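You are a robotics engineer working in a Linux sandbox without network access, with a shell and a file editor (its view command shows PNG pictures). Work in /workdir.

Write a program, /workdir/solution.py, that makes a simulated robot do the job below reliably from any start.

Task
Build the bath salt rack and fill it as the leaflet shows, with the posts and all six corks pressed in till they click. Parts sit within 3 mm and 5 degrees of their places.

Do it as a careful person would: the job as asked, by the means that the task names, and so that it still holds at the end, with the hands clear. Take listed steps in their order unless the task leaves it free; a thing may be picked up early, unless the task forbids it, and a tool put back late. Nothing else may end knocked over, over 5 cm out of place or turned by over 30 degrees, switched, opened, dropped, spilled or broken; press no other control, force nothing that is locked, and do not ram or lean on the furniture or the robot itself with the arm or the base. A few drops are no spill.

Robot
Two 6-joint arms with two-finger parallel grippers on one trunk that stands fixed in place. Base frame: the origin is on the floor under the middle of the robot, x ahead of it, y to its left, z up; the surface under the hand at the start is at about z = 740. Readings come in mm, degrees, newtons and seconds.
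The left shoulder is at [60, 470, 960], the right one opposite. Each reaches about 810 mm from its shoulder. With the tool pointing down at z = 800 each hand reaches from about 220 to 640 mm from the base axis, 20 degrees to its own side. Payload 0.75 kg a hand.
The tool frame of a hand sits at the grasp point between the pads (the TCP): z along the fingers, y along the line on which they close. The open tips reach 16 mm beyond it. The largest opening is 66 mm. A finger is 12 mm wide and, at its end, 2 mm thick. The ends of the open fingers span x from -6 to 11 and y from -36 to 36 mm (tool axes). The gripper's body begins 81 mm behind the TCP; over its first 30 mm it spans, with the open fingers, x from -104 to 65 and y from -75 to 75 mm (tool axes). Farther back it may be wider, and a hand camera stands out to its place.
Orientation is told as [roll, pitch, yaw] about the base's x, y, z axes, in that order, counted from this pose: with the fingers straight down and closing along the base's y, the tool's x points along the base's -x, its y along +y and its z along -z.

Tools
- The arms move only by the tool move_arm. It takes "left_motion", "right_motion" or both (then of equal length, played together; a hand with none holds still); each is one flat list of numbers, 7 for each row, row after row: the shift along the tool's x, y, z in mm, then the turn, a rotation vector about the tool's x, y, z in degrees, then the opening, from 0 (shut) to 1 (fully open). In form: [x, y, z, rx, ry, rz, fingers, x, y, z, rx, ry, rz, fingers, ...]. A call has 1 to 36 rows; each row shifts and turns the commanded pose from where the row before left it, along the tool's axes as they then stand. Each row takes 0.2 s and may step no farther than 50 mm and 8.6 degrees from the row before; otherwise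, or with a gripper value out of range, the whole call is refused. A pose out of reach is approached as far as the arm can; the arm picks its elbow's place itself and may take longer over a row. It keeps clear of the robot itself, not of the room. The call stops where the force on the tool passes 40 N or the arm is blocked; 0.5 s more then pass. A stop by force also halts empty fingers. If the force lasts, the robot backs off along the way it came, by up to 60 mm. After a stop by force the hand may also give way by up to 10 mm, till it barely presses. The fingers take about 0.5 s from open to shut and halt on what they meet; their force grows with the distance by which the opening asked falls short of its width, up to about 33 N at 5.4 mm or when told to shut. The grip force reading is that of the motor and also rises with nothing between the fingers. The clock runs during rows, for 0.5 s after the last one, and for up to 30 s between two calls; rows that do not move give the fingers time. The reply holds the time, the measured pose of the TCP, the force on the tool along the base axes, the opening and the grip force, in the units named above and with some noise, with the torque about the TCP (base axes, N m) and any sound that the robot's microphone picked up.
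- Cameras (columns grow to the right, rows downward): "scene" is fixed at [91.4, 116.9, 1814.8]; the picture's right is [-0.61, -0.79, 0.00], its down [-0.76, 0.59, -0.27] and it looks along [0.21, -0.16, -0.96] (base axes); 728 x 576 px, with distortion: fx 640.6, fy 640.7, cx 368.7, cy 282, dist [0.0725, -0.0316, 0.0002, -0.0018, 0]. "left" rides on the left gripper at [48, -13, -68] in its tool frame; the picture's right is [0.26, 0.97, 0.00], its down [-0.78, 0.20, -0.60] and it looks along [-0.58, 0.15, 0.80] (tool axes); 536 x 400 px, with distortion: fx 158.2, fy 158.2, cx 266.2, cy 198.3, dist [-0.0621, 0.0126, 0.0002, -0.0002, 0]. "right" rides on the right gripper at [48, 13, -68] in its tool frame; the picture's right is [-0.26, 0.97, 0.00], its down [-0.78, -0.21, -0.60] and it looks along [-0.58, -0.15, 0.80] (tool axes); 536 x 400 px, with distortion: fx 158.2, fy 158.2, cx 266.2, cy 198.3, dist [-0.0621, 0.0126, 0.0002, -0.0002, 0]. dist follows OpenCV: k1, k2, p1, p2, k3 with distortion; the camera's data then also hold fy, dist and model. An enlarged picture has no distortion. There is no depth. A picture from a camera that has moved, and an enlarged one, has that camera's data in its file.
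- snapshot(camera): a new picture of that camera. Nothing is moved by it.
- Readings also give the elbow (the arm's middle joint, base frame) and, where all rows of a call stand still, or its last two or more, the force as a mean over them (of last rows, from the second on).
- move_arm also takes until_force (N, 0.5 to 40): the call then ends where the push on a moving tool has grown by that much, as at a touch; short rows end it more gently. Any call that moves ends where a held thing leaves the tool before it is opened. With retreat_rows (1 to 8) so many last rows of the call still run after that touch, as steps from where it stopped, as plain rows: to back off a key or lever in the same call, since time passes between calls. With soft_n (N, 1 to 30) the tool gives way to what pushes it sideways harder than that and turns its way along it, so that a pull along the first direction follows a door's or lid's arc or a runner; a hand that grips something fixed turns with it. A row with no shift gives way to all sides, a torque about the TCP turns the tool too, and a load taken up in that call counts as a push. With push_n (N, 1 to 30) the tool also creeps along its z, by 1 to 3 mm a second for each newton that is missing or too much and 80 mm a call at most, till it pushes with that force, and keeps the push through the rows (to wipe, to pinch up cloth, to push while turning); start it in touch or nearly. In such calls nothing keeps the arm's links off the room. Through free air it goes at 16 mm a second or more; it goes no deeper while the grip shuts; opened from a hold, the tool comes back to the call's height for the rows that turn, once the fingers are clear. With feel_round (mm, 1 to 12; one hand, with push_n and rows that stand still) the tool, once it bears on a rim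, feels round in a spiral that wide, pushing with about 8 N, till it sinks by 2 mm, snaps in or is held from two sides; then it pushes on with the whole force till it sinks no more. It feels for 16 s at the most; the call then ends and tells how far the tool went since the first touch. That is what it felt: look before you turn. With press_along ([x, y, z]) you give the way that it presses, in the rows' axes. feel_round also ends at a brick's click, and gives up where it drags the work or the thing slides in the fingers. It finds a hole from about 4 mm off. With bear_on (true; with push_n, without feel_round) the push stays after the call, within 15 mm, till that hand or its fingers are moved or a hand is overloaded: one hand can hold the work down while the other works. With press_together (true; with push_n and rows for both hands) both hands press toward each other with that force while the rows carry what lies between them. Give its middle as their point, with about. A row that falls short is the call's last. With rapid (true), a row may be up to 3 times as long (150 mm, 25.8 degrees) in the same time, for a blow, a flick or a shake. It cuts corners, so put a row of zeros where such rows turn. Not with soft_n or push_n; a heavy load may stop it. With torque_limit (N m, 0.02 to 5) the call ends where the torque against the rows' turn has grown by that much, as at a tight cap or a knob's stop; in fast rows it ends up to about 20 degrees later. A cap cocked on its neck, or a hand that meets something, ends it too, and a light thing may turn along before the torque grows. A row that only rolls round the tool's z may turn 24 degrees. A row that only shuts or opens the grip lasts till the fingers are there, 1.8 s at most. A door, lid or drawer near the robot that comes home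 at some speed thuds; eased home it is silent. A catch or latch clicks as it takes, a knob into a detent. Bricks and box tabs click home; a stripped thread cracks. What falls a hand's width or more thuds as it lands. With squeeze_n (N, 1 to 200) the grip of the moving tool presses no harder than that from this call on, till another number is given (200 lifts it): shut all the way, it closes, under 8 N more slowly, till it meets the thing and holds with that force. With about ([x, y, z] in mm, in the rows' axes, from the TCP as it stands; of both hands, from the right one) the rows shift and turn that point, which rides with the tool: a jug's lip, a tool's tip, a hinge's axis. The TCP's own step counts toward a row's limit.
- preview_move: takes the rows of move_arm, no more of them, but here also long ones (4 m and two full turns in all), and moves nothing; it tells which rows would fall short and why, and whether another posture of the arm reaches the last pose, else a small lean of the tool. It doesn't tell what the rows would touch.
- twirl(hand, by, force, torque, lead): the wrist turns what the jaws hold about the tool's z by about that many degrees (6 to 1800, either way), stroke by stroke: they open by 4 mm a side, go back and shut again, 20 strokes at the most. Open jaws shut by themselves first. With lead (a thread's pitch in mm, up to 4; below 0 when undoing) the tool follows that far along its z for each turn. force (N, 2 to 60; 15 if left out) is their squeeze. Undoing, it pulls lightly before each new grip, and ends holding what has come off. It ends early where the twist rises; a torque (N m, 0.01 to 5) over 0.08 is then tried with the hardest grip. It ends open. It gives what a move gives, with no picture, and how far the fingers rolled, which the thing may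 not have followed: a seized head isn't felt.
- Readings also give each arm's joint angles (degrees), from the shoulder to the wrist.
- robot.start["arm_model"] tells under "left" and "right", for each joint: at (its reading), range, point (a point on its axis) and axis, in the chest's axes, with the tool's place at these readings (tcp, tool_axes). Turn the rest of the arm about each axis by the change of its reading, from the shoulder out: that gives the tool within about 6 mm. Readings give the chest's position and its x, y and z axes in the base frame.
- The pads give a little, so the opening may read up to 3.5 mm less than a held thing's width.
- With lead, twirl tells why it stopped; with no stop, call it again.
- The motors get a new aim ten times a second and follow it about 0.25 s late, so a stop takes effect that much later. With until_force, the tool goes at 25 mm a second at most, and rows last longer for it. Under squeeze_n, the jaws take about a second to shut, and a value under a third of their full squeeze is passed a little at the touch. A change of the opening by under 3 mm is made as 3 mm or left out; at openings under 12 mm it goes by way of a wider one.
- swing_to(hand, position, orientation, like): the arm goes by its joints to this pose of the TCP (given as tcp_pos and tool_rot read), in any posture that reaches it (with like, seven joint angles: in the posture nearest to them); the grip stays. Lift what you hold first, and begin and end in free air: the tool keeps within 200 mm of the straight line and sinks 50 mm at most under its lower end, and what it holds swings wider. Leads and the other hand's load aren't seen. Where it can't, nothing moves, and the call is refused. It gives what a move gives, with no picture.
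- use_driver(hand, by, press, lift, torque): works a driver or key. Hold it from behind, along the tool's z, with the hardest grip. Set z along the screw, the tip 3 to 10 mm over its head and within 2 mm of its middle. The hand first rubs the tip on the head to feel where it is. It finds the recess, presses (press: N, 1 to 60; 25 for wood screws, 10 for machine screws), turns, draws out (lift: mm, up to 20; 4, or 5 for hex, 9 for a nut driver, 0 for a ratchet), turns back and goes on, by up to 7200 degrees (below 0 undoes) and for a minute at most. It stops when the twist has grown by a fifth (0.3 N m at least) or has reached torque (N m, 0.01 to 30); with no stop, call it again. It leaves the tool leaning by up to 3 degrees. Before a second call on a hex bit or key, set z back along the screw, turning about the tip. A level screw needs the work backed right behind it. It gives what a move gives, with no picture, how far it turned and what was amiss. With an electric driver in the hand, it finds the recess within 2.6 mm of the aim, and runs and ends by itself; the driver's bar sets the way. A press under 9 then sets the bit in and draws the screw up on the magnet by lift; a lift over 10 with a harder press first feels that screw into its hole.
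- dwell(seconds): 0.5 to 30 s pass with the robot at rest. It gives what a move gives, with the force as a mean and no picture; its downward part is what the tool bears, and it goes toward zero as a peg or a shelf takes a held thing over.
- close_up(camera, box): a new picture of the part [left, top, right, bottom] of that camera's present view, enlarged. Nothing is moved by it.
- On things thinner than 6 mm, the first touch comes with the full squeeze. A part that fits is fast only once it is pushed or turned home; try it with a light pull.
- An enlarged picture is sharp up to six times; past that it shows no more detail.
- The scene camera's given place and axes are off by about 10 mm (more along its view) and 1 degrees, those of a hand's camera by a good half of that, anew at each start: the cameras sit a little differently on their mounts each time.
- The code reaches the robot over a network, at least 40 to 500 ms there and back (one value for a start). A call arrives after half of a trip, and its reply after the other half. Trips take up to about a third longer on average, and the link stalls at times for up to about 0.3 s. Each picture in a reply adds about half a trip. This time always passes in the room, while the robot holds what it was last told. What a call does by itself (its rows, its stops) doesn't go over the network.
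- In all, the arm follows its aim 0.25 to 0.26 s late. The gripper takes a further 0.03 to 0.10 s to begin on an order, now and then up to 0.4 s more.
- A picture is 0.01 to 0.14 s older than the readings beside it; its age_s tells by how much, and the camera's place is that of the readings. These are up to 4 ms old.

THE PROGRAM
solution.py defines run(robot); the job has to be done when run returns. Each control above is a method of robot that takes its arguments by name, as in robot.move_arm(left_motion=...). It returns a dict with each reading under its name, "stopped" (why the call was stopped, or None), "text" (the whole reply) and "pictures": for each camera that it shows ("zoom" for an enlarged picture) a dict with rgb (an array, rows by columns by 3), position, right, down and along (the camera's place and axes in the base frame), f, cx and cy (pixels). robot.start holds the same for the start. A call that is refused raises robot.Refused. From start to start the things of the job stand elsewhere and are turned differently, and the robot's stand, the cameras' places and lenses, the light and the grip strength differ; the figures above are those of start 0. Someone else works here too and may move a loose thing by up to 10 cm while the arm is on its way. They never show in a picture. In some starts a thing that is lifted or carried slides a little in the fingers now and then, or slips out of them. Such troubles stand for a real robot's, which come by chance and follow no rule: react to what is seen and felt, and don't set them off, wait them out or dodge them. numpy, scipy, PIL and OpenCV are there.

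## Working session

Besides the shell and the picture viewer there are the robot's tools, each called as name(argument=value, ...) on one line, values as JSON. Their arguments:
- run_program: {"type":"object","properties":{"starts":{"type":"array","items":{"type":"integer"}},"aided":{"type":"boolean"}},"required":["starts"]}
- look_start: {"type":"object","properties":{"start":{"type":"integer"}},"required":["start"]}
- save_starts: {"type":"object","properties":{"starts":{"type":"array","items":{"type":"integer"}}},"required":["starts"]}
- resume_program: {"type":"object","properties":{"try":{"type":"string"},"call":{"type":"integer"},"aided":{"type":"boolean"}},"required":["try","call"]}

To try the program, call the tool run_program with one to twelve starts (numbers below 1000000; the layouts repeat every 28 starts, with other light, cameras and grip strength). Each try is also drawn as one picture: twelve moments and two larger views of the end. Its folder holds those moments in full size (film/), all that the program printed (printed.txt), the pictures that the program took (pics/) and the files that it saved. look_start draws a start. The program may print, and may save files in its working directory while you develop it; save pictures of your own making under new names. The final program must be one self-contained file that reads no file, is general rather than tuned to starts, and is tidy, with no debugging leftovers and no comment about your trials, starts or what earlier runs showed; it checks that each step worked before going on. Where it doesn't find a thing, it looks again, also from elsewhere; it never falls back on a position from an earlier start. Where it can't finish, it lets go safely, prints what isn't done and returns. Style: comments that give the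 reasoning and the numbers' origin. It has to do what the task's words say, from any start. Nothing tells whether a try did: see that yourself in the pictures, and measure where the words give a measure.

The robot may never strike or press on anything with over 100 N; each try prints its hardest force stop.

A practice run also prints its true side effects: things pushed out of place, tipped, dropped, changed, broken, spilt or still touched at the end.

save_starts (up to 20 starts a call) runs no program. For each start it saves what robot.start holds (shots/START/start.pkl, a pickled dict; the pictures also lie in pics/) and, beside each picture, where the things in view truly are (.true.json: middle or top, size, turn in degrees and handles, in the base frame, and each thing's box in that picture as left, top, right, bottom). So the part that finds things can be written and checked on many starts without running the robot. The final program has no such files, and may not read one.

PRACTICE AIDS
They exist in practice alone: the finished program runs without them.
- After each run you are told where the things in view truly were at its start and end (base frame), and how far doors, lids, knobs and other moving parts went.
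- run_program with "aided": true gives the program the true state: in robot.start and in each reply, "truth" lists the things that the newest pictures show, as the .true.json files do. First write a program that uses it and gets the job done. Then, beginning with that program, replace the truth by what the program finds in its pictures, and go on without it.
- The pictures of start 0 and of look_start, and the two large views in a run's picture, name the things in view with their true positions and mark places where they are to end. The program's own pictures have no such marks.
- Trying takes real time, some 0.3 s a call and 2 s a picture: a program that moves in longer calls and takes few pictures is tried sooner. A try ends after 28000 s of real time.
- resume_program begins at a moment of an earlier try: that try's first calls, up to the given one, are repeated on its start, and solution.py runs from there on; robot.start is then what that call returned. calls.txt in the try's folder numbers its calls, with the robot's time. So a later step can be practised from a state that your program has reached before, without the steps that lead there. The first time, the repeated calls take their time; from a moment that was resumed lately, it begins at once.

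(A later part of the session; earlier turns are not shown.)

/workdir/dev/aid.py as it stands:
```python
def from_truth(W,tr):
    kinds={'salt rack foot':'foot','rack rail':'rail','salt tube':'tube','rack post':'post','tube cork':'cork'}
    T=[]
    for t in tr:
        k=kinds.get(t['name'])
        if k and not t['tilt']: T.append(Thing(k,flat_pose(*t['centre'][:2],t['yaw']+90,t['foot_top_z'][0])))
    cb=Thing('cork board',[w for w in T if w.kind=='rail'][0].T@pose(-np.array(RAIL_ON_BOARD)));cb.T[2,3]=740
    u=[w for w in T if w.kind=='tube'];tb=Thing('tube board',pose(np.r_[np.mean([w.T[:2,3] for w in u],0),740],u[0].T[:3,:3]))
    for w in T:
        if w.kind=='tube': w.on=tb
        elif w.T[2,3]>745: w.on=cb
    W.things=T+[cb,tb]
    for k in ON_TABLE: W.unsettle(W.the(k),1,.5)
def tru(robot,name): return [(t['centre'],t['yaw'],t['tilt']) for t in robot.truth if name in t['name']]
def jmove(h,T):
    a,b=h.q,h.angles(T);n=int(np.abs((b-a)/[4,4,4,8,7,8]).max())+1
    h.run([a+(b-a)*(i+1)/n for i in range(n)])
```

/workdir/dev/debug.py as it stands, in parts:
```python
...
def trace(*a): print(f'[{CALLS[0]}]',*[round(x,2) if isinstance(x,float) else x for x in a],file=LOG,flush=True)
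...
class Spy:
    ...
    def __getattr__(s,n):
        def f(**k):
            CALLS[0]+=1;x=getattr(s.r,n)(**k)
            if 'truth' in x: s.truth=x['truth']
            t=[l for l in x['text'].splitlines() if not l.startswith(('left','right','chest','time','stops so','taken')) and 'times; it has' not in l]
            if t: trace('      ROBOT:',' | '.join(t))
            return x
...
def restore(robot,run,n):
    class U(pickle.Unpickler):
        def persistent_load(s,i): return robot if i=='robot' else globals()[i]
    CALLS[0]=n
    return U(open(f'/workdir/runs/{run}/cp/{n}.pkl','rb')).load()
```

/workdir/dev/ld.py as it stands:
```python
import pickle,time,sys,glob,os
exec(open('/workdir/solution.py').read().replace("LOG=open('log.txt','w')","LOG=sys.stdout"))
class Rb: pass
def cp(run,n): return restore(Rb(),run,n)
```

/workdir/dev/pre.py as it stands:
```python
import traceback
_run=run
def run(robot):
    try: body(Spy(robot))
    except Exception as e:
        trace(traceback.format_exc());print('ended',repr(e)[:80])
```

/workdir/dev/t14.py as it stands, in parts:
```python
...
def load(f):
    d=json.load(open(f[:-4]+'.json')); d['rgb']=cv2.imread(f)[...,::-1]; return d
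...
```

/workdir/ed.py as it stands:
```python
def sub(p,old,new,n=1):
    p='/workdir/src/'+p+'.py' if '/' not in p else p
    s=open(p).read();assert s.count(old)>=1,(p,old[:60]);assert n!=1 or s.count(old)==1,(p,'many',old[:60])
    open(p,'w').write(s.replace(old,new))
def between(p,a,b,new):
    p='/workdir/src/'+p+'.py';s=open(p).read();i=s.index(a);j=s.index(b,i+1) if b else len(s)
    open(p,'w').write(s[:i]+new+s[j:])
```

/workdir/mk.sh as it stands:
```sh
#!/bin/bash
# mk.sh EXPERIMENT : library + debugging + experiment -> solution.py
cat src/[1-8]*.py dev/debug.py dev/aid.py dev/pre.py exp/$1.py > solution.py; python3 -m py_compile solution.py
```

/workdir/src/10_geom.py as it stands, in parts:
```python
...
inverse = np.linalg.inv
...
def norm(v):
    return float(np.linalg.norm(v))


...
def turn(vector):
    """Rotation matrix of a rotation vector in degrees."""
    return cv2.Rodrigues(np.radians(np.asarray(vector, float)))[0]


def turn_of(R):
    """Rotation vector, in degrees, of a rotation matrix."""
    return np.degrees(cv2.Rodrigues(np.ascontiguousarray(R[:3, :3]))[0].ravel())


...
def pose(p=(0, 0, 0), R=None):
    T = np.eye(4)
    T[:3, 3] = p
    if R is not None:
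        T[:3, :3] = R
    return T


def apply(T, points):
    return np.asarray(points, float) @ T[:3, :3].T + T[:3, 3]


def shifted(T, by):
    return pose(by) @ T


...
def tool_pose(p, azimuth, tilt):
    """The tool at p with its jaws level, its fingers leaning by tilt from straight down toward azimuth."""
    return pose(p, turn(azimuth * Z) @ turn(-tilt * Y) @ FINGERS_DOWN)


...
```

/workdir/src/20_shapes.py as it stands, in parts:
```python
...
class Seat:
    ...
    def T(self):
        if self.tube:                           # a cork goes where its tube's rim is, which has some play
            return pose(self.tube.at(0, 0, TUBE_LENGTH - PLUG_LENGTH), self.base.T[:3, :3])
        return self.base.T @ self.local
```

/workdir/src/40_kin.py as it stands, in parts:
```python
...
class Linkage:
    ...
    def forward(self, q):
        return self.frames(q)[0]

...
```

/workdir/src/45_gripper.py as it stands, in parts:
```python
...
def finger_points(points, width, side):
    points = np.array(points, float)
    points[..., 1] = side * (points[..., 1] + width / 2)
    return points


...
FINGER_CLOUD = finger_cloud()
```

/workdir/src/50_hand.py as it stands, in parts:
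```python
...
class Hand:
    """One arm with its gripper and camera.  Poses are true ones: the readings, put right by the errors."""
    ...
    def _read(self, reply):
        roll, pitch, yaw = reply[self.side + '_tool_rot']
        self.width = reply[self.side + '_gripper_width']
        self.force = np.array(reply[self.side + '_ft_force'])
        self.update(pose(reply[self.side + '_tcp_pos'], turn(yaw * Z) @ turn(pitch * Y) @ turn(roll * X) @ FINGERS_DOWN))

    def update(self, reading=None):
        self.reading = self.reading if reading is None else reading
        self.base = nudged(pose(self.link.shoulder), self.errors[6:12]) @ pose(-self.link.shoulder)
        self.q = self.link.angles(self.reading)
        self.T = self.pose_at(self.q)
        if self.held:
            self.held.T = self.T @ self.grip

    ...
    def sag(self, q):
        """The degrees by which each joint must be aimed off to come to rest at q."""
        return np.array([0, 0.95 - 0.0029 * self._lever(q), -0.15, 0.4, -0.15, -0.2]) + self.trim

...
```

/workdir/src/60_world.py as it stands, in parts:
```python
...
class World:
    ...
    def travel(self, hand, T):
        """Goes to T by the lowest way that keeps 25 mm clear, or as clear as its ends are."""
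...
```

View /tmp/m.png

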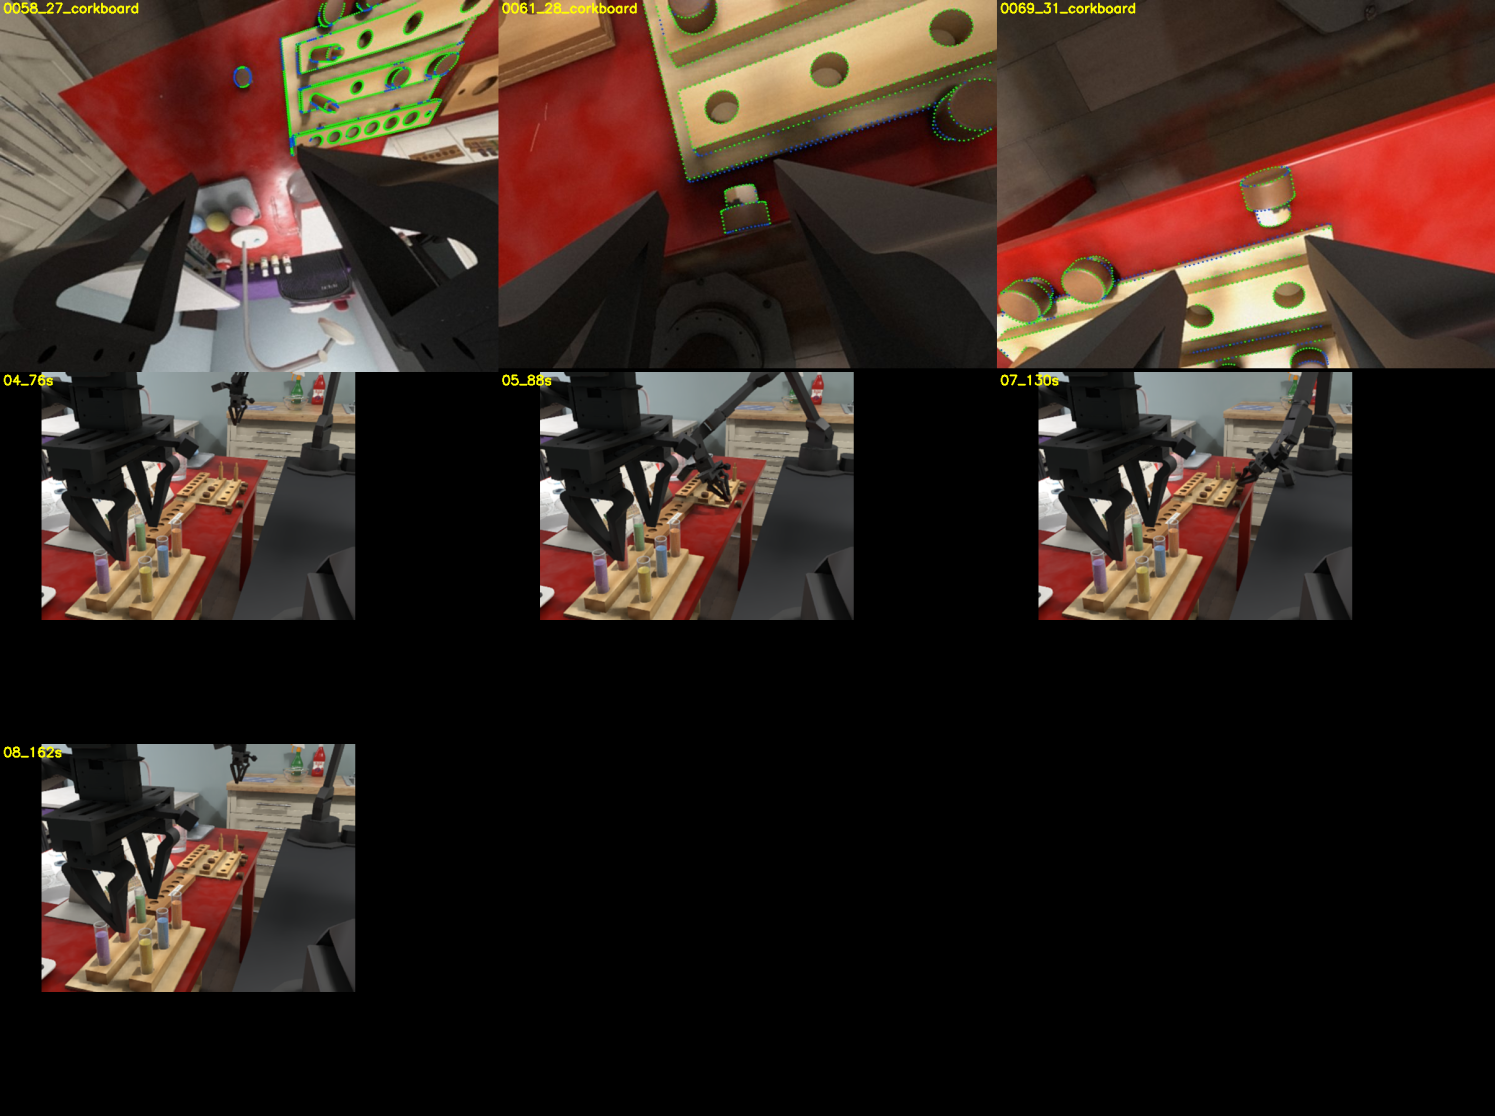

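```bash
cd /workdir && cat src/45_gripper.py | sed -n 1,61p; cat > exp/beam.py <<'EOF'
def body(robot):
    job=restore(robot,'027_start103',64);W=job.world;h=W.right
    r=robot.r
    x=r.dwell(seconds=1);print(x['text'])
    R=h.command[:3,:3]
    step=R.T@np.array([0,0,-10.])
    x=r.preview_move(right_motion=[*step,0,0,0,0.6]*3);print(x['text'])
    x=r.move_arm(right_motion=[*step,0,0,0,0.6]*3);print(x['text'])
    step=R.T@np.array([10,0,0.])
    for i in range(5):
        x=r.move_arm(right_motion=[*step,0,0,0,0.6]*1);print(x['right_tcp_pos'],x['right_ft_force'],x['stopped'],[l for l in x['text'].splitlines() if not l.startswith(('left_','right_','chest'))])
    r.snapshot(camera='scene');r.snapshot(camera='right')
EOF
./mk.sh beam
```

```text
# The gripper in its tool frame.  The fingers were triangulated in the hand cameras' pictures; y counts
# from a finger's pad.  The other parts are boxes (x, y, z ranges) round what the scene camera shows.
FULL_OPENING = 66.0
TIP_Z, TIP_X = 16.3, (-2.2, 7.6)
PAD_X = sum(TIP_X) / 2
FINGER_PARTS = [
    [(x, y, TIP_Z) for x in TIP_X for y in (0, 2.1)] + [(x, y, -40) for x in (-23, 19) for y in (5, 26.5)],
    [(x, y, z) for x, z in ((19, -40), (26, -47), (26, -57), (17, -81), (-23, -40), (-27, -54), (-22, -81))
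     for y in (6, 27)]]
FINGER_EDGES = [((TIP_X[1], 0, TIP_Z), (TIP_X[0], 0, TIP_Z)), ((TIP_X[0], 0, TIP_Z), (-23.5, 6, -42.7)),
                ((TIP_X[1], 2.1, TIP_Z), (18.2, 24.6, -35.7))]
BODY_PARTS = [((-38, 30), (-75, 75), (-112, -81)),       # the fingers' slide
              ((-32, 32), (-32, 32), (-230, -112)),      # motor and wrist
              ((-106, -32), (-28, 28), (-160, -81))]     # the bracket opposite the camera
CAMERA_BOX = ((42, 68), (-12, 12), (-90, -62))           # y from the camera's own place


def finger_points(points, width, side):
    points = np.array(points, float)
    points[..., 1] = side * (points[..., 1] + width / 2)
    return points


def finger_outline(width):
    """The fingers' edges that stand out against the background, as a thing that can be fitted."""
    shape = Shape()
    for side in (1, -1):
        for a, b in finger_points(FINGER_EDGES, width, side):
            shape.line(a, b, X - Z, X - Z)
    return Thing('fingers', np.eye(4), shape=shape)


def finger_mask(picture, tool, width, margin):
    """1 for the pixels whose rays meet a finger that is grown by the margin."""
    step = 4
    columns, rows = [np.arange(step / 2 - 0.5, n, step) for n in picture.size]
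    rays = picture.rays(np.stack(np.meshgrid(columns, rows), axis=-1)) @ tool[:3, :3]
    eye, mask = apply(inverse(tool), picture.eye), np.zeros(len(rays), bool)
    for side in (1, -1):
        for part in FINGER_PARTS:
            planes = ConvexHull(finger_points(part, width, side)).equations
            closing = rays @ planes[:, :3].T
            t = (margin - planes[:, 3] - planes[:, :3] @ eye) / np.where(closing == 0, 1e-9, closing)
            enter, leave = np.where(closing < 0, t, 0).max(axis=1), np.where(closing >= 0, t, np.inf).min(axis=1)
            mask |= np.maximum(enter, 0) < leave
    return cv2.resize(mask.reshape(len(rows), -1).astype(np.float32), tuple(picture.size))


def finger_cloud():
    """Points on the outside of a finger, closer together toward its tip."""
    points = []
    for z in (TIP_Z, 13, 9, 5, 0, -6, -13, -21, -30, -40):
        s = (TIP_Z - z) / (TIP_Z + 40)
        low, high = np.array([TIP_X[0], 0]) + s * np.array([-21, 5]), np.array([TIP_X[1], 2.1]) + s * np.array([11.5, 24.4])
        points += [(x, y, z) for x in np.linspace(low[0], high[0], 3) for y in (low[1], high[1])]
    return np.r_[points, lattice(((-27, 26), (6, 27), (-81, -50)), 18)]


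FINGER_CLOUD = finger_cloud()
```

resume_program(try="027_start103", call=64)

```text
start 103: the program ran to its end; ended at 141 s after 10 calls; force stops 0; side effects: none; picture: runs/028_start103/film.png
truly, at the start (base frame, mm): salt rack foot middle [471.0, -65.0, 750.0], turned -92.0 degrees; rack rail middle [487.0, -355.0, 764.0], turned -90.0 degrees; salt tube middle [447.0, 223.0, 802.0], turned -88.0 degrees; salt tube middle [359.0, 140.0, 802.0], turned -88.0 degrees; salt tube middle [355.0, 300.0, 802.0], turned -88.0 degrees; salt tube middle [449.0, 143.0, 802.0], turned -88.0 degrees; salt tube middle [357.0, 220.0, 802.0], turned -88.0 degrees; salt tube middle [445.0, 303.0, 802.0], turned -88.0 degrees; rack post middle [350.0, -445.0, 792.0], turned -90.0 degrees; rack post middle [410.0, -445.0, 792.0], turned -90.0 degrees; tube cork middle [292.0, -251.0, 753.0], turned -93.0 degrees; tube cork middle [308.0, -373.0, 752.0], turned -68.0 degrees; tube cork middle [315.0, -187.0, 752.0], turned 111.0 degrees; tube cork middle [410.0, -255.0, 762.0], turned -90.0 degrees; tube cork middle [410.0, -315.0, 762.0], turned -90.0 degrees; tube cork middle [310.0, -423.0, 752.0], turned 172.0 degrees
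truly, at the end (base frame, mm): salt rack foot middle [471.0, -65.0, 750.0], turned -92.0 degrees; rack rail middle [487.0, -355.0, 764.0], turned -90.0 degrees; salt tube middle [447.0, 223.0, 802.0], turned -88.0 degrees; salt tube middle [359.0, 140.0, 802.0], turned -88.0 degrees; salt tube middle [355.0, 300.0, 802.0], turned -88.0 degrees; salt tube middle [449.0, 143.0, 802.0], turned -88.0 degrees; salt tube middle [357.0, 220.0, 802.0], turned -88.0 degrees; salt tube middle [445.0, 303.0, 802.0], turned -88.0 degrees; rack post middle [350.0, -445.0, 792.0], turned -90.0 degrees; rack post middle [410.0, -445.0, 792.0], turned -90.0 degrees; tube cork middle [292.0, -251.0, 753.0], turned -93.0 degrees; tube cork middle [308.0, -373.0, 752.0], turned -68.0 degrees; tube cork middle [350.0, -552.0, 752.0], turned 109.0 degrees; tube cork middle [410.0, -255.0, 762.0], turned -90.0 degrees; tube cork middle [410.0, -315.0, 762.0], turned -90.0 degrees; tube cork middle [310.0, -423.0, 752.0], turned 172.0 degrees
time: 135.9
left_tcp_pos: [251.9, 507.8, 1035.4]
left_tool_rot: [3.3, 2.0, 0.1]
left_ft_force: [0.7, -0.1, 0.1]
left_mean force: [0.24, 0.01, 0.03]
left_ft_torque: [0.03, 0.05, 0.02]
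left_gripper_width: 66.0
left_gripper_force: 0.0
left_joint angles: [-7.6, -30.1, 0.0, 122.9, -3.5, 88.9, -7.5]
left_elbow: [-37.9, 457.0, 1249.0]
right_tcp_pos: [273.4, -257.6, 884.0]
right_tool_rot: [1.3, 42.2, 177.1]
right_ft_force: [0.7, 0.0, -5.9]
right_mean force: [1.0, -0.26, -5.89]
right_ft_torque: [0.16, 0.03, 0.15]
right_gripper_width: 38.0
right_gripper_force: 0.1
right_joint angles: [70.5, -2.6, 0.0, 142.9, -62.3, 47.3, -58.8]
right_elbow: [74.8, -426.9, 1262.0]
chest position: [0.1, -0.0, 960.0]
chest axes: [[1.0, 0.0, 0.0], [0.0, 1.0, 0.0], [0.0, 0.0, 1.0]]
every row is in reach
time: 137.1
left_tcp_pos: [251.9, 507.8, 1035.4]
left_tool_rot: [3.3, 2.0, 0.1]
left_ft_force: [0.4, 0.3, 0.3]
left_ft_torque: [0.0, 0.01, -0.03]
left_gripper_width: 66.0
left_gripper_force: 0.1
left_joint angles: [-7.6, -30.1, 0.0, 122.9, -3.5, 88.9, -7.5]
left_elbow: [-37.9, 457.0, 1249.0]
right_tcp_pos: [275.9, -251.7, 863.1]
right_tool_rot: [-0.5, 42.8, 176.1]
right_ft_force: [0.1, 1.4, 3.9]
right_ft_torque: [-0.12, -0.07, -0.13]
right_gripper_width: 38.0
right_gripper_force: 0.1
right_joint angles: [70.4, 2.2, 0.0, 143.5, -68.6, 44.5, -50.1]
right_elbow: [84.3, -402.9, 1258.0]
right joints allow a turn about the tool's z of: [220.0, -120.0]
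chest position: [0.1, -0.0, 960.0]
chest axes: [[1.0, 0.0, 0.0], [0.0, 1.0, 0.0], [0.0, 0.0, 1.0]]
[284.1, -256.1, 861.1] [-2.5, -2.8, 2.0] None ['time: 137.9', "right joints allow a turn about the tool's z of: [220.0, -120.0]"]
[292.9, -257.6, 860.8] [-2.7, -4.2, 2.2] None ['time: 138.6', "right joints allow a turn about the tool's z of: [220.0, -120.0]"]
[302.8, -256.1, 860.1] [-2.8, -4.8, 1.8] None ['time: 139.4', "right joints allow a turn about the tool's z of: [220.0, -120.0]"]
[312.6, -256.0, 860.3] [-2.6, -4.8, 2.2] None ['time: 140.2', "right joints allow a turn about the tool's z of: [230.0, -120.0]"]
[321.8, -255.9, 860.1] [-4.6, -4.1, 2.8] None ['time: 140.9', "right joints allow a turn about the tool's z of: [230.0, -120.0]"]
```

```bash
cd /workdir && python3 - <<'EOF'
import sys; sys.path.insert(0,'/workdir')
from ed import *
sub('dev/debug.py',"('left','right','chest','time','stops so','taken')) and 'times; it has' not in l]","('left_','right_','chest','time','stops so','taken')) and 'times; it has' not in l and 'joints allow a turn' not in l]")
EOF
ls runs/027_start103/cp; cat > exp/beam.py <<'EOF'
def body(robot):
    job=restore(robot,'027_start103',64);W=job.world;h=W.right
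    h._read(robot.start);h.command=h.link.forward(h.q+h.sag(h.q));CALLS[0]=58
    T=pose((274.,-253.4,804.4),h.link.forward(np.array([69.4,14.6,143.8,-81.8,39.,-30.7])+h.errors[:6])[:3,:3])
    h.opening=38
    W.travel(h,T)
    trace(h.T[:3,3],h.reading[:3,3],h.command[:3,3])
EOF
./mk.sh beam
```

```text
102.pkl
32.pkl
64.pkl
72.pkl
80.pkl
88.pkl
95.pkl
```

resume_program(try="027_start103", call=58)

```text
start 103: the program ran to its end; ended at 130 s after 2 calls; force stops 0; side effects: none; picture: runs/029_start103/film.png
truly, at the start (base frame, mm): salt rack foot middle [471.0, -65.0, 750.0], turned -92.0 degrees; rack rail middle [487.0, -355.0, 764.0], turned -90.0 degrees; salt tube middle [447.0, 223.0, 802.0], turned -88.0 degrees; salt tube middle [359.0, 140.0, 802.0], turned -88.0 degrees; salt tube middle [355.0, 300.0, 802.0], turned -88.0 degrees; salt tube middle [449.0, 143.0, 802.0], turned -88.0 degrees; salt tube middle [357.0, 220.0, 802.0], turned -88.0 degrees; salt tube middle [445.0, 303.0, 802.0], turned -88.0 degrees; rack post middle [350.0, -445.0, 792.0], turned -90.0 degrees; rack post middle [410.0, -445.0, 792.0], turned -90.0 degrees; tube cork middle [292.0, -251.0, 753.0], turned -93.0 degrees; tube cork middle [308.0, -373.0, 752.0], turned -68.0 degrees; tube cork middle [315.0, -187.0, 752.0], turned 111.0 degrees; tube cork middle [410.0, -255.0, 762.0], turned -90.0 degrees; tube cork middle [410.0, -315.0, 762.0], turned -90.0 degrees; tube cork middle [310.0, -423.0, 752.0], turned 172.0 degrees
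truly, at the end (base frame, mm): salt rack foot middle [471.0, -65.0, 750.0], turned -92.0 degrees; rack rail middle [487.0, -355.0, 764.0], turned -90.0 degrees; salt tube middle [447.0, 223.0, 802.0], turned -88.0 degrees; salt tube middle [359.0, 140.0, 802.0], turned -88.0 degrees; salt tube middle [355.0, 300.0, 802.0], turned -88.0 degrees; salt tube middle [449.0, 143.0, 802.0], turned -88.0 degrees; salt tube middle [357.0, 220.0, 802.0], turned -88.0 degrees; salt tube middle [445.0, 303.0, 802.0], turned -88.0 degrees; rack post middle [350.0, -445.0, 792.0], turned -90.0 degrees; rack post middle [410.0, -445.0, 792.0], turned -90.0 degrees; tube cork middle [292.0, -251.0, 753.0], turned -93.0 degrees; tube cork middle [308.0, -373.0, 752.0], turned -68.0 degrees; tube cork middle [350.0, -552.0, 752.0], turned 109.0 degrees; tube cork middle [410.0, -255.0, 762.0], turned -90.0 degrees; tube cork middle [410.0, -315.0, 762.0], turned -90.0 degrees; tube cork middle [310.0, -423.0, 752.0], turned 172.0 degrees
```

```bash
cd /workdir && cat runs/029_start103/log.txt | cut -c1-900
```

```text
[58]  travel right [ 274.  -253.4  804.4] 0.0 (0, 40) 26 [ 69.7  14.7 143.9 -81.7  39.2 -30.4] None
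[59]       ROBOT: right hand out of reach, approached as far as the arm can: row 36 (row 36: the arm would meet the robot's body; short by 9.0 mm and 0.0 degrees)
[60]       ROBOT: right hand out of reach, approached as far as the arm can: row 1 (row 1: the arm would meet the robot's body; short by 22.0 mm and 0.0 degrees)
[60] [ 276.1 -253.4  835.7] [ 277.6 -248.2  836.2] [ 274.4 -246.6  802.2]
```

```bash
cd /workdir && cat > exp/beam.py <<'EOF'
import re
def body(robot):
    r=robot.r;h=Hand(r,'right');out=[]
    for tilt in (0,25,45,65,80):
      for az in (0,50,-50):
        for roll in (0,90,180):
          for x,y in ((230,-150),(260,-300),(250,-480),(320,-250)):
            T=tool_pose((x+250,y,1000),az,tilt)@pose(R=turn(roll*Z))
            P=[T,shifted(T,-250*X)]+[shifted(T,-250*X-12.5*k*Z) for k in range(1,21)]
            rows=[];last=h.command
            for p in P:
                s=inverse(last)@p;rows+=[*s[:3,3],*turn_of(s),0.6];last=p
            try: t=r.preview_move(right_motion=[float(v) for v in rows])['text']
            except Exception as e: t='ERR '+str(e)
            out.append((tilt,az,roll,x,y,P,t))
    pickle.dump(out,open('scan.pkl','wb'))
    for o in out[:200:12]: print(o[:5],o[6][:230])
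    x=r.dwell(seconds=1);p0=x['right_tcp_pos'];print(p0,x['right_tool_rot'],x['right_joint angles'])
    for i in range(3):
        x=r.swing_to(hand='right',position=x['right_tcp_pos'],orientation=x['right_tool_rot'],like=x['right_joint angles'])
        print(x['time'],x['right_tcp_pos'],x['right_tool_rot'],[l for l in x['text'].splitlines() if not l.startswith(('left_','right_','chest'))])
EOF
./mk.sh beam
```

```text
(no output)
```

resume_program(try="027_start103", call=58)

```text
start 103: the program ran to its end; ended at 137 s after 184 calls; force stops 0; side effects: none; picture: runs/030_start103/film.png
truly, at the start (base frame, mm): salt rack foot middle [471.0, -65.0, 750.0], turned -92.0 degrees; rack rail middle [487.0, -355.0, 764.0], turned -90.0 degrees; salt tube middle [447.0, 223.0, 802.0], turned -88.0 degrees; salt tube middle [359.0, 140.0, 802.0], turned -88.0 degrees; salt tube middle [355.0, 300.0, 802.0], turned -88.0 degrees; salt tube middle [449.0, 143.0, 802.0], turned -88.0 degrees; salt tube middle [357.0, 220.0, 802.0], turned -88.0 degrees; salt tube middle [445.0, 303.0, 802.0], turned -88.0 degrees; rack post middle [350.0, -445.0, 792.0], turned -90.0 degrees; rack post middle [410.0, -445.0, 792.0], turned -90.0 degrees; tube cork middle [292.0, -251.0, 753.0], turned -93.0 degrees; tube cork middle [308.0, -373.0, 752.0], turned -68.0 degrees; tube cork middle [315.0, -187.0, 752.0], turned 111.0 degrees; tube cork middle [410.0, -255.0, 762.0], turned -90.0 degrees; tube cork middle [410.0, -315.0, 762.0], turned -90.0 degrees; tube cork middle [310.0, -423.0, 752.0], turned 172.0 degrees
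truly, at the end (base frame, mm): salt rack foot middle [471.0, -65.0, 750.0], turned -92.0 degrees; rack rail middle [487.0, -355.0, 764.0], turned -90.0 degrees; salt tube middle [447.0, 223.0, 802.0], turned -88.0 degrees; salt tube middle [359.0, 140.0, 802.0], turned -88.0 degrees; salt tube middle [355.0, 300.0, 802.0], turned -88.0 degrees; salt tube middle [449.0, 143.0, 802.0], turned -88.0 degrees; salt tube middle [357.0, 220.0, 802.0], turned -88.0 degrees; salt tube middle [445.0, 303.0, 802.0], turned -88.0 degrees; rack post middle [350.0, -445.0, 792.0], turned -90.0 degrees; rack post middle [410.0, -445.0, 792.0], turned -90.0 degrees; tube cork middle [292.0, -251.0, 753.0], turned -93.0 degrees; tube cork middle [308.0, -373.0, 752.0], turned -68.0 degrees; tube cork middle [350.0, -552.0, 752.0], turned 109.0 degrees; tube cork middle [410.0, -255.0, 762.0], turned -90.0 degrees; tube cork middle [410.0, -315.0, 762.0], turned -90.0 degrees; tube cork middle [310.0, -423.0, 752.0], turned 172.0 degrees
 20, 21, 22 (row 17: the arm would meet the robot's body; short by 5.0 mm and 0.0 degrees; no clear posture reaches the last pose from here; it does with the tool turned by [-17.0, 21.0,
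(45, 0, 0, 230, -150) right hand would fall short: row 16, 17, 18, 19, 20, 21, 22 (row 16: the arm would meet the robot's body; short by 3.0 mm and 0.0 degrees; no clear posture reaches the last pose from here)
(45, 50, 0, 230, -150) right hand would fall short: row 16, 17, 18, 19, 20, 21, 22 (row 16: the arm would meet the robot's body; short by 5.0 mm and 0.0 degrees; no clear posture reaches the last pose from here)
(45, -50, 0, 230, -150) right hand would fall short: row 16, 17, 18, 19, 20, 21, 22 (row 16: the arm would meet the robot's body; short by 5.0 mm and 0.0 degrees; no clear posture reaches the last pose from here)
(65, 0, 0, 230, -150) right hand would fall short: row 14, 15, 16, 17, 18, 19, 20, 21, 22 (row 14: the arm would meet the robot's body; short by 11.0 mm and 0.0 degrees; no clear posture reaches the last pose from here)
(65, 50, 0, 230, -150) right hand would fall short: row 2, 3, 4, 5, 6, 7, 8, 9, 10, 11, 12, 13, 14, 15, 16, 17, 18, 19, 20, 21, 22 (row 2: joint 4, 6 at its end (1 is at the shoulder); short by 102.0 mm and 2.0 degrees; no clear posture reaches the last
(65, -50, 0, 230, -150) right hand would fall short: row 14, 15, 16, 17, 18, 19, 20, 21, 22 (row 14: the arm would meet the robot's body; short by 3.0 mm and 0.0 degrees; no clear posture reaches the last pose from here)
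(80, 0, 0, 230, -150) right hand would fall short: row 12, 13, 14, 15, 16, 17, 18, 19, 20, 21, 22 (row 12: the arm would meet the robot's body; short by 12.0 mm and 0.0 degrees; no clear posture reaches the last pose from here)
(80, 50, 0, 230, -150) right hand would fall short: row 2, 3, 4, 5, 6, 7, 8, 9, 10, 11, 12, 13, 14, 15, 16, 17, 18, 19, 20, 21, 22 (row 2: joint 6 at its end (1 is at the shoulder); short by 122.0 mm and 0.0 degrees; no clear posture reaches the last po
(80, -50, 0, 230, -150) right hand would fall short: row 13, 14, 15, 16, 17, 18, 19, 20, 21, 22 (row 13: the arm would meet the robot's body; short by 10.0 mm and 0.0 degrees; no clear posture reaches the last pose from here)
[383.3, -567.3, 973.3] [0.5, -4.5, -2.8] [-17.7, -4.3, 0.0, 112.0, 1.8, 68.1, -15.6]
135.3 [383.2, -566.9, 972.6] [0.5, -4.4, -2.8] ['time: 135.3']
136.1 [382.7, -567.0, 971.9] [0.6, -4.3, -2.8] ['time: 136.1']
136.8 [382.6, -566.9, 971.0] [0.6, -4.2, -2.8] ['time: 136.8']
```

```bash
cd /workdir && cat src/40_kin.py | sed -n 1,48p; cat > dev/t19.py <<'EOF'
exec(open('/workdir/dev/ld.py').read())
import re
from scipy.optimize import least_squares
job=cp('027_start103',64);h=job.world.right;h.errors[:]=0;h.update()
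S=pickle.load(open('/workdir/runs/030_start103/scan.pkl','rb'))
B=[];F=[]
for tilt,az,roll,x,y,P,t in S:
    m=re.search(r"\(row (\d+): the arm would meet the robot's body; short by ([\d.]+) mm",t)
    if m and int(m[1])>2: B.append((tilt,az,roll,x,y,shifted(P[int(m[1])-1],float(m[2])*Z)))
    elif 'every row' in t: F.append((tilt,az,roll,x,y,P[-1]))
print(len(S),len(B),len(F))
cloud=np.concatenate([finger_points(FINGER_CLOUD,40,s) for s in (1,-1)]+[h.body])
def dist(p,T):
    q=apply(T,cloud);g=np.c_[q[:,0]-p[0],q[:,2]-p[1]]
    d=np.linalg.norm(np.maximum(g,0),axis=1)+np.minimum(g.max(axis=1),0)
    return d.min(),cloud[d.argmin()]
r=least_squares(lambda p:[dist(p,b[-1])[0] for b in B],[150,880],loss='soft_l1');print(r.x)
for b in B:
    d,c=dist(r.x,b[-1]);print(b[:5],round(b[-1][2,3]),round(d,1),c)
print(sorted(round(dist(r.x,f[-1])[0]) for f in F))
EOF
python3 dev/t19.py | cut -c1-400
```

```text
# ----------------------------------------------------------------------------------------------
# The arms: waist, shoulder and elbow, then a wrist whose three axes meet in one point.
# ----------------------------------------------------------------------------------------------
class Linkage:
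    """Kinematics of an arm.  Both arms' angles count the same way here: right-handed about +z or +y."""
    CRANK = np.degrees(np.arctan2(60, 300))     # the elbow sits 60 mm ahead of the upper arm's 300 mm line

    def __init__(self, model, chest):
        points = np.array(model['point'])
        self.shoulder = points[1] + chest
        self.upper, self.fore = norm(points[3] - points[1]), norm(points[5] - points[3])
        self.hand = norm(np.array(model['tcp']) - points[5])
        self.limits = np.delete(np.array(model['range']), 2, axis=0)    # the third joint is a dummy

    def frames(self, q):
        """The tool's pose, and a point and an axis for each joint."""
        waist = turn(q[0] * Z)
        elbow = self.shoulder + waist @ turn((q[1] + self.CRANK) * Y) @ Z * self.upper
        fore = waist @ turn((q[1] + q[2]) * Y)
        wrist = elbow + fore[:, 2] * self.fore
        rolled = fore @ turn(q[3] * Z)
        R = rolled @ turn(q[4] * Y) @ turn(q[5] * Z)
        return (pose(wrist + R[:, 2] * self.hand, R), np.array([self.shoulder] * 2 + [elbow] + [wrist] * 3),
                np.array([Z, waist[:, 1], waist[:, 1], fore[:, 2], rolled[:, 1], R[:, 2]]))

    def forward(self, q):
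        return self.frames(q)[0]

    def jacobian(self, q, point=None):
        """Motion of the point (mm) and turn of the tool (radians) for each radian of each joint."""
        T, points, axes = self.frames(q)
        return np.r_[np.cross(axes, (T[:3, 3] if point is None else point) - points).T, axes.T]

    def stretch(self, T):
        return norm(T[:3, 3] - T[:3, 2] * self.hand - self.shoulder)

    def angles(self, T):
        """The joint angles for a tool pose, elbow up; beyond its reach the arm just points there."""
        wrist = T[:3, 3] - T[:3, 2] * self.hand - self.shoulder
        d = min(norm(wrist), self.upper + self.fore - 0.1)
        rise = np.degrees(np.arccos((self.upper ** 2 + d ** 2 - self.fore ** 2) / (2 * self.upper * d)))
        drop = np.degrees(np.arccos((self.fore ** 2 + d ** 2 - self.upper ** 2) / (2 * self.fore * d)))
        lean = angle_between(Z, wrist)
        M = (turn(heading(wrist) * Z) @ turn((lean + drop) * Y)).T @ T[:3, :3]
        return np.array([heading(wrist), lean - rise - self.CRANK, rise + drop + self.CRANK,
                         heading(M[:, 2]), angle_between(Z, M[:, 2]), heading((-M[2, 0], M[2, 1]))])


180 70 35
[148.  867.4]
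(0, 0, 0, 230, -150) 760 14.0 [ 68.  -0. -90.]
(0, 0, 90, 230, -150) 782 7.0 [-38. -75. -81.]
(0, 50, 0, 230, -150) 794 8.8 [ 30.  75. -81.]
(0, 50, 90, 230, -150) 761 10.8 [ 30.  -75.  -96.5]
(0, -50, 0, 230, -150) 794 8.8 [ 30. -75. -81.]
(0, -50, 90, 250, -480) 760 2.8 [-106.   -28.   -96.8]
(0, -50, 180, 230, -150) 794 8.1 [-106.   28.  -81.]
(25, 0, 0, 230, -150) 796 -17.7 [ 68.  -0. -90.]
(25, 0, 0, 260, -300) 790 12.3 [ 68.  -0. -90.]
(25, 0, 0, 250, -480) 837 11.6 [ 68.   -0.  -71.3]
(25, 0, 90, 250, -480) 870 43.8 [-38. -75. -81.]
(25, 50, 0, 230, -150) 818 2.1 [ 68.   24.  -80.7]
(25, 50, 0, 250, -480) 807 5.1 [ 30.  75. -81.]
(25, 50, 90, 230, -150) 824 -1.2 [ 30. -75. -81.]
(25, 50, 90, 250, -480) 787 4.9 [  30.  -75. -112.]
(25, 50, 180, 260, -300) 820 2.5 [-106.   -28.   -96.8]
(25, 50, 180, 250, -480) 818 -6.0 [-106.   -28.   -96.8]
(25, -50, 0, 230, -150) 818 10.8 [ 30. -75. -81.]
(25, -50, 0, 260, -300) 765 6.6 [  30.  -75. -112.]
(25, -50, 0, 250, -480) 818 11.9 [ 30. -75. -81.]
(25, -50, 180, 230, -150) 818 -20.3 [-106.   28.  -81.]
(25, -50, 180, 260, -300) 794 -2.3 [-106.    28.  -128.4]
(25, -50, 180, 250, -480) 824 -3.2 [-106.   28.  -81.]
(45, 0, 0, 230, -150) 828 -23.8 [ 68.  -0. -90.]
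(45, 0, 0, 260, -300) 826 0.3 [ 68.  -0. -90.]
(45, 0, 0, 250, -480) 887 18.4 [ 68.  -0. -62.]
(45, 0, 90, 250, -480) 909 45.8 [-38. -75. -81.]
(45, 0, 180, 250, -480) 960 74.9 [-106.  -28.  -81.]
(45, 50, 0, 230, -150) 830 -8.2 [ 68.  24. -90.]
(45, 50, 0, 250, -480) 857 12.9 [ 68.  24. -90.]
(45, 50, 90, 260, -300) 818 4.0 [  30.  -75. -112.]
(45, 50, 90, 250, -480) 833 -6.0 [  30.  -75. -112.]
(45, 50, 180, 260, -300) 894 10.1 [-106.  -28.  -81.]
(45, 50, 180, 250, -480) 862 -11.7 [-106.   -28.   -96.8]
(45, -50, 0, 230, -150) 830 -1.3 [ 30. -75. -81.]
(45, -50, 0, 260, -300) 794 -10.0 [  30.  -75. -112.]
(45, -50, 0, 250, -480) 856 24.7 [ 30. -75. -81.]
(45, -50, 180, 230, -150) 844 -30.4 [-106.    28.   -96.8]
(45, -50, 180, 260, -300) 842 -10.1 [-106.    28.  -128.4]
(45, -50, 180, 250, -480) 860 -11.7 [-106.    28.   -96.8]
(65, 0, 0, 230, -150) 861 -28.3 [ 68.  -0. -90.]
(65, 0, 0, 260, -300) 859 1.7 [ 68.  -0. -90.]
(65, 0, 0, 320, -250) 804 -9.9 [  32.   -32.  -185.8]
(65, 50, 0, 250, -480) 892 12.8 [ 68.  24. -90.]
(65, 50, 90, 260, -300) 859 3.4 [  30.  -75. -112.]
(65, 50, 90, 250, -480) 866 -6.6 [  30.  -75. -112.]
(65, 50, 180, 260, -300) 935 13.5 [-106.   -28.   -96.8]
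(65, 50, 180, 250, -480) 898 -13.9 [-106.   -28.  -112.6]
(65, -50, 0, 230, -150) 853 -7.4 [ 30. -75. -81.]
(65, -50, 0, 260, -300) 824 -18.9 [  30.  -75. -112.]
(65, -50, 0, 250, -480) 887 26.6 [ 30. -75. -81.]
(65, -50, 180, 230, -150) 892 -24.7 [-106.    28.   -96.8]
(65, -50, 180, 260, -300) 890 -13.1 [-106.    28.  -128.4]
(65, -50, 180, 250, -480) 896 -13.9 [-106.    28.  -112.6]
(80, 0, 0, 230, -150) 887 -18.5 [ 68.  -0. -90.]
(80, 50, 0, 250, -480) 918 19.0 [ 68.  24. -90.]
(80, 50, 90, 260, -300) 926 10.8 [  30.  -75. -112.]
(80, 50, 90, 250, -480) 889 -0.3 [  30.  -75. -112.]
(80, 50, 90, 320, -250) 809 -1.7 [  32.  -32. -230.]
(80, 50, 180, 260, -300) 928 -16.0 [-106.  -28. -160.]
(80, 50, 180, 250, -480) 926 -21.3 [-106.   -28.  -144.2]
(80, 50, 180, 320, -250) 810 -1.7 [ -32.  -32. -230.]
(80, -50, 0, 230, -150) 872 -10.4 [ 30. -75. -81.]
(80, -50, 0, 260, -300) 850 -19.7 [  30.  -75. -112.]
(80, -50, 0, 250, -480) 913 30.1 [ 30. -75. -81.]
(80, -50, 0, 320, -250) 818 -1.7 [  32.  -32. -230.]
(80, -50, 180, 230, -150) 931 -21.2 [-106.    28.  -112.6]
(80, -50, 180, 260, -300) 930 -14.0 [-106.   28. -160.]
(80, -50, 180, 250, -480) 928 -18.8 [-106.    28.  -144.2]
(80, -50, 180, 320, -250) 818 -1.7 [ -32.   32. -230.]
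[5, 5, 5, 5, 8, 12, 12, 22, 22, 25, 25, 27, 30, 30, 31, 34, 35, 35, 36, 36, 37, 41, 44, 45, 45, 67, 67, 72, 75, 82, 95, 95, 97, 101, 104]
```

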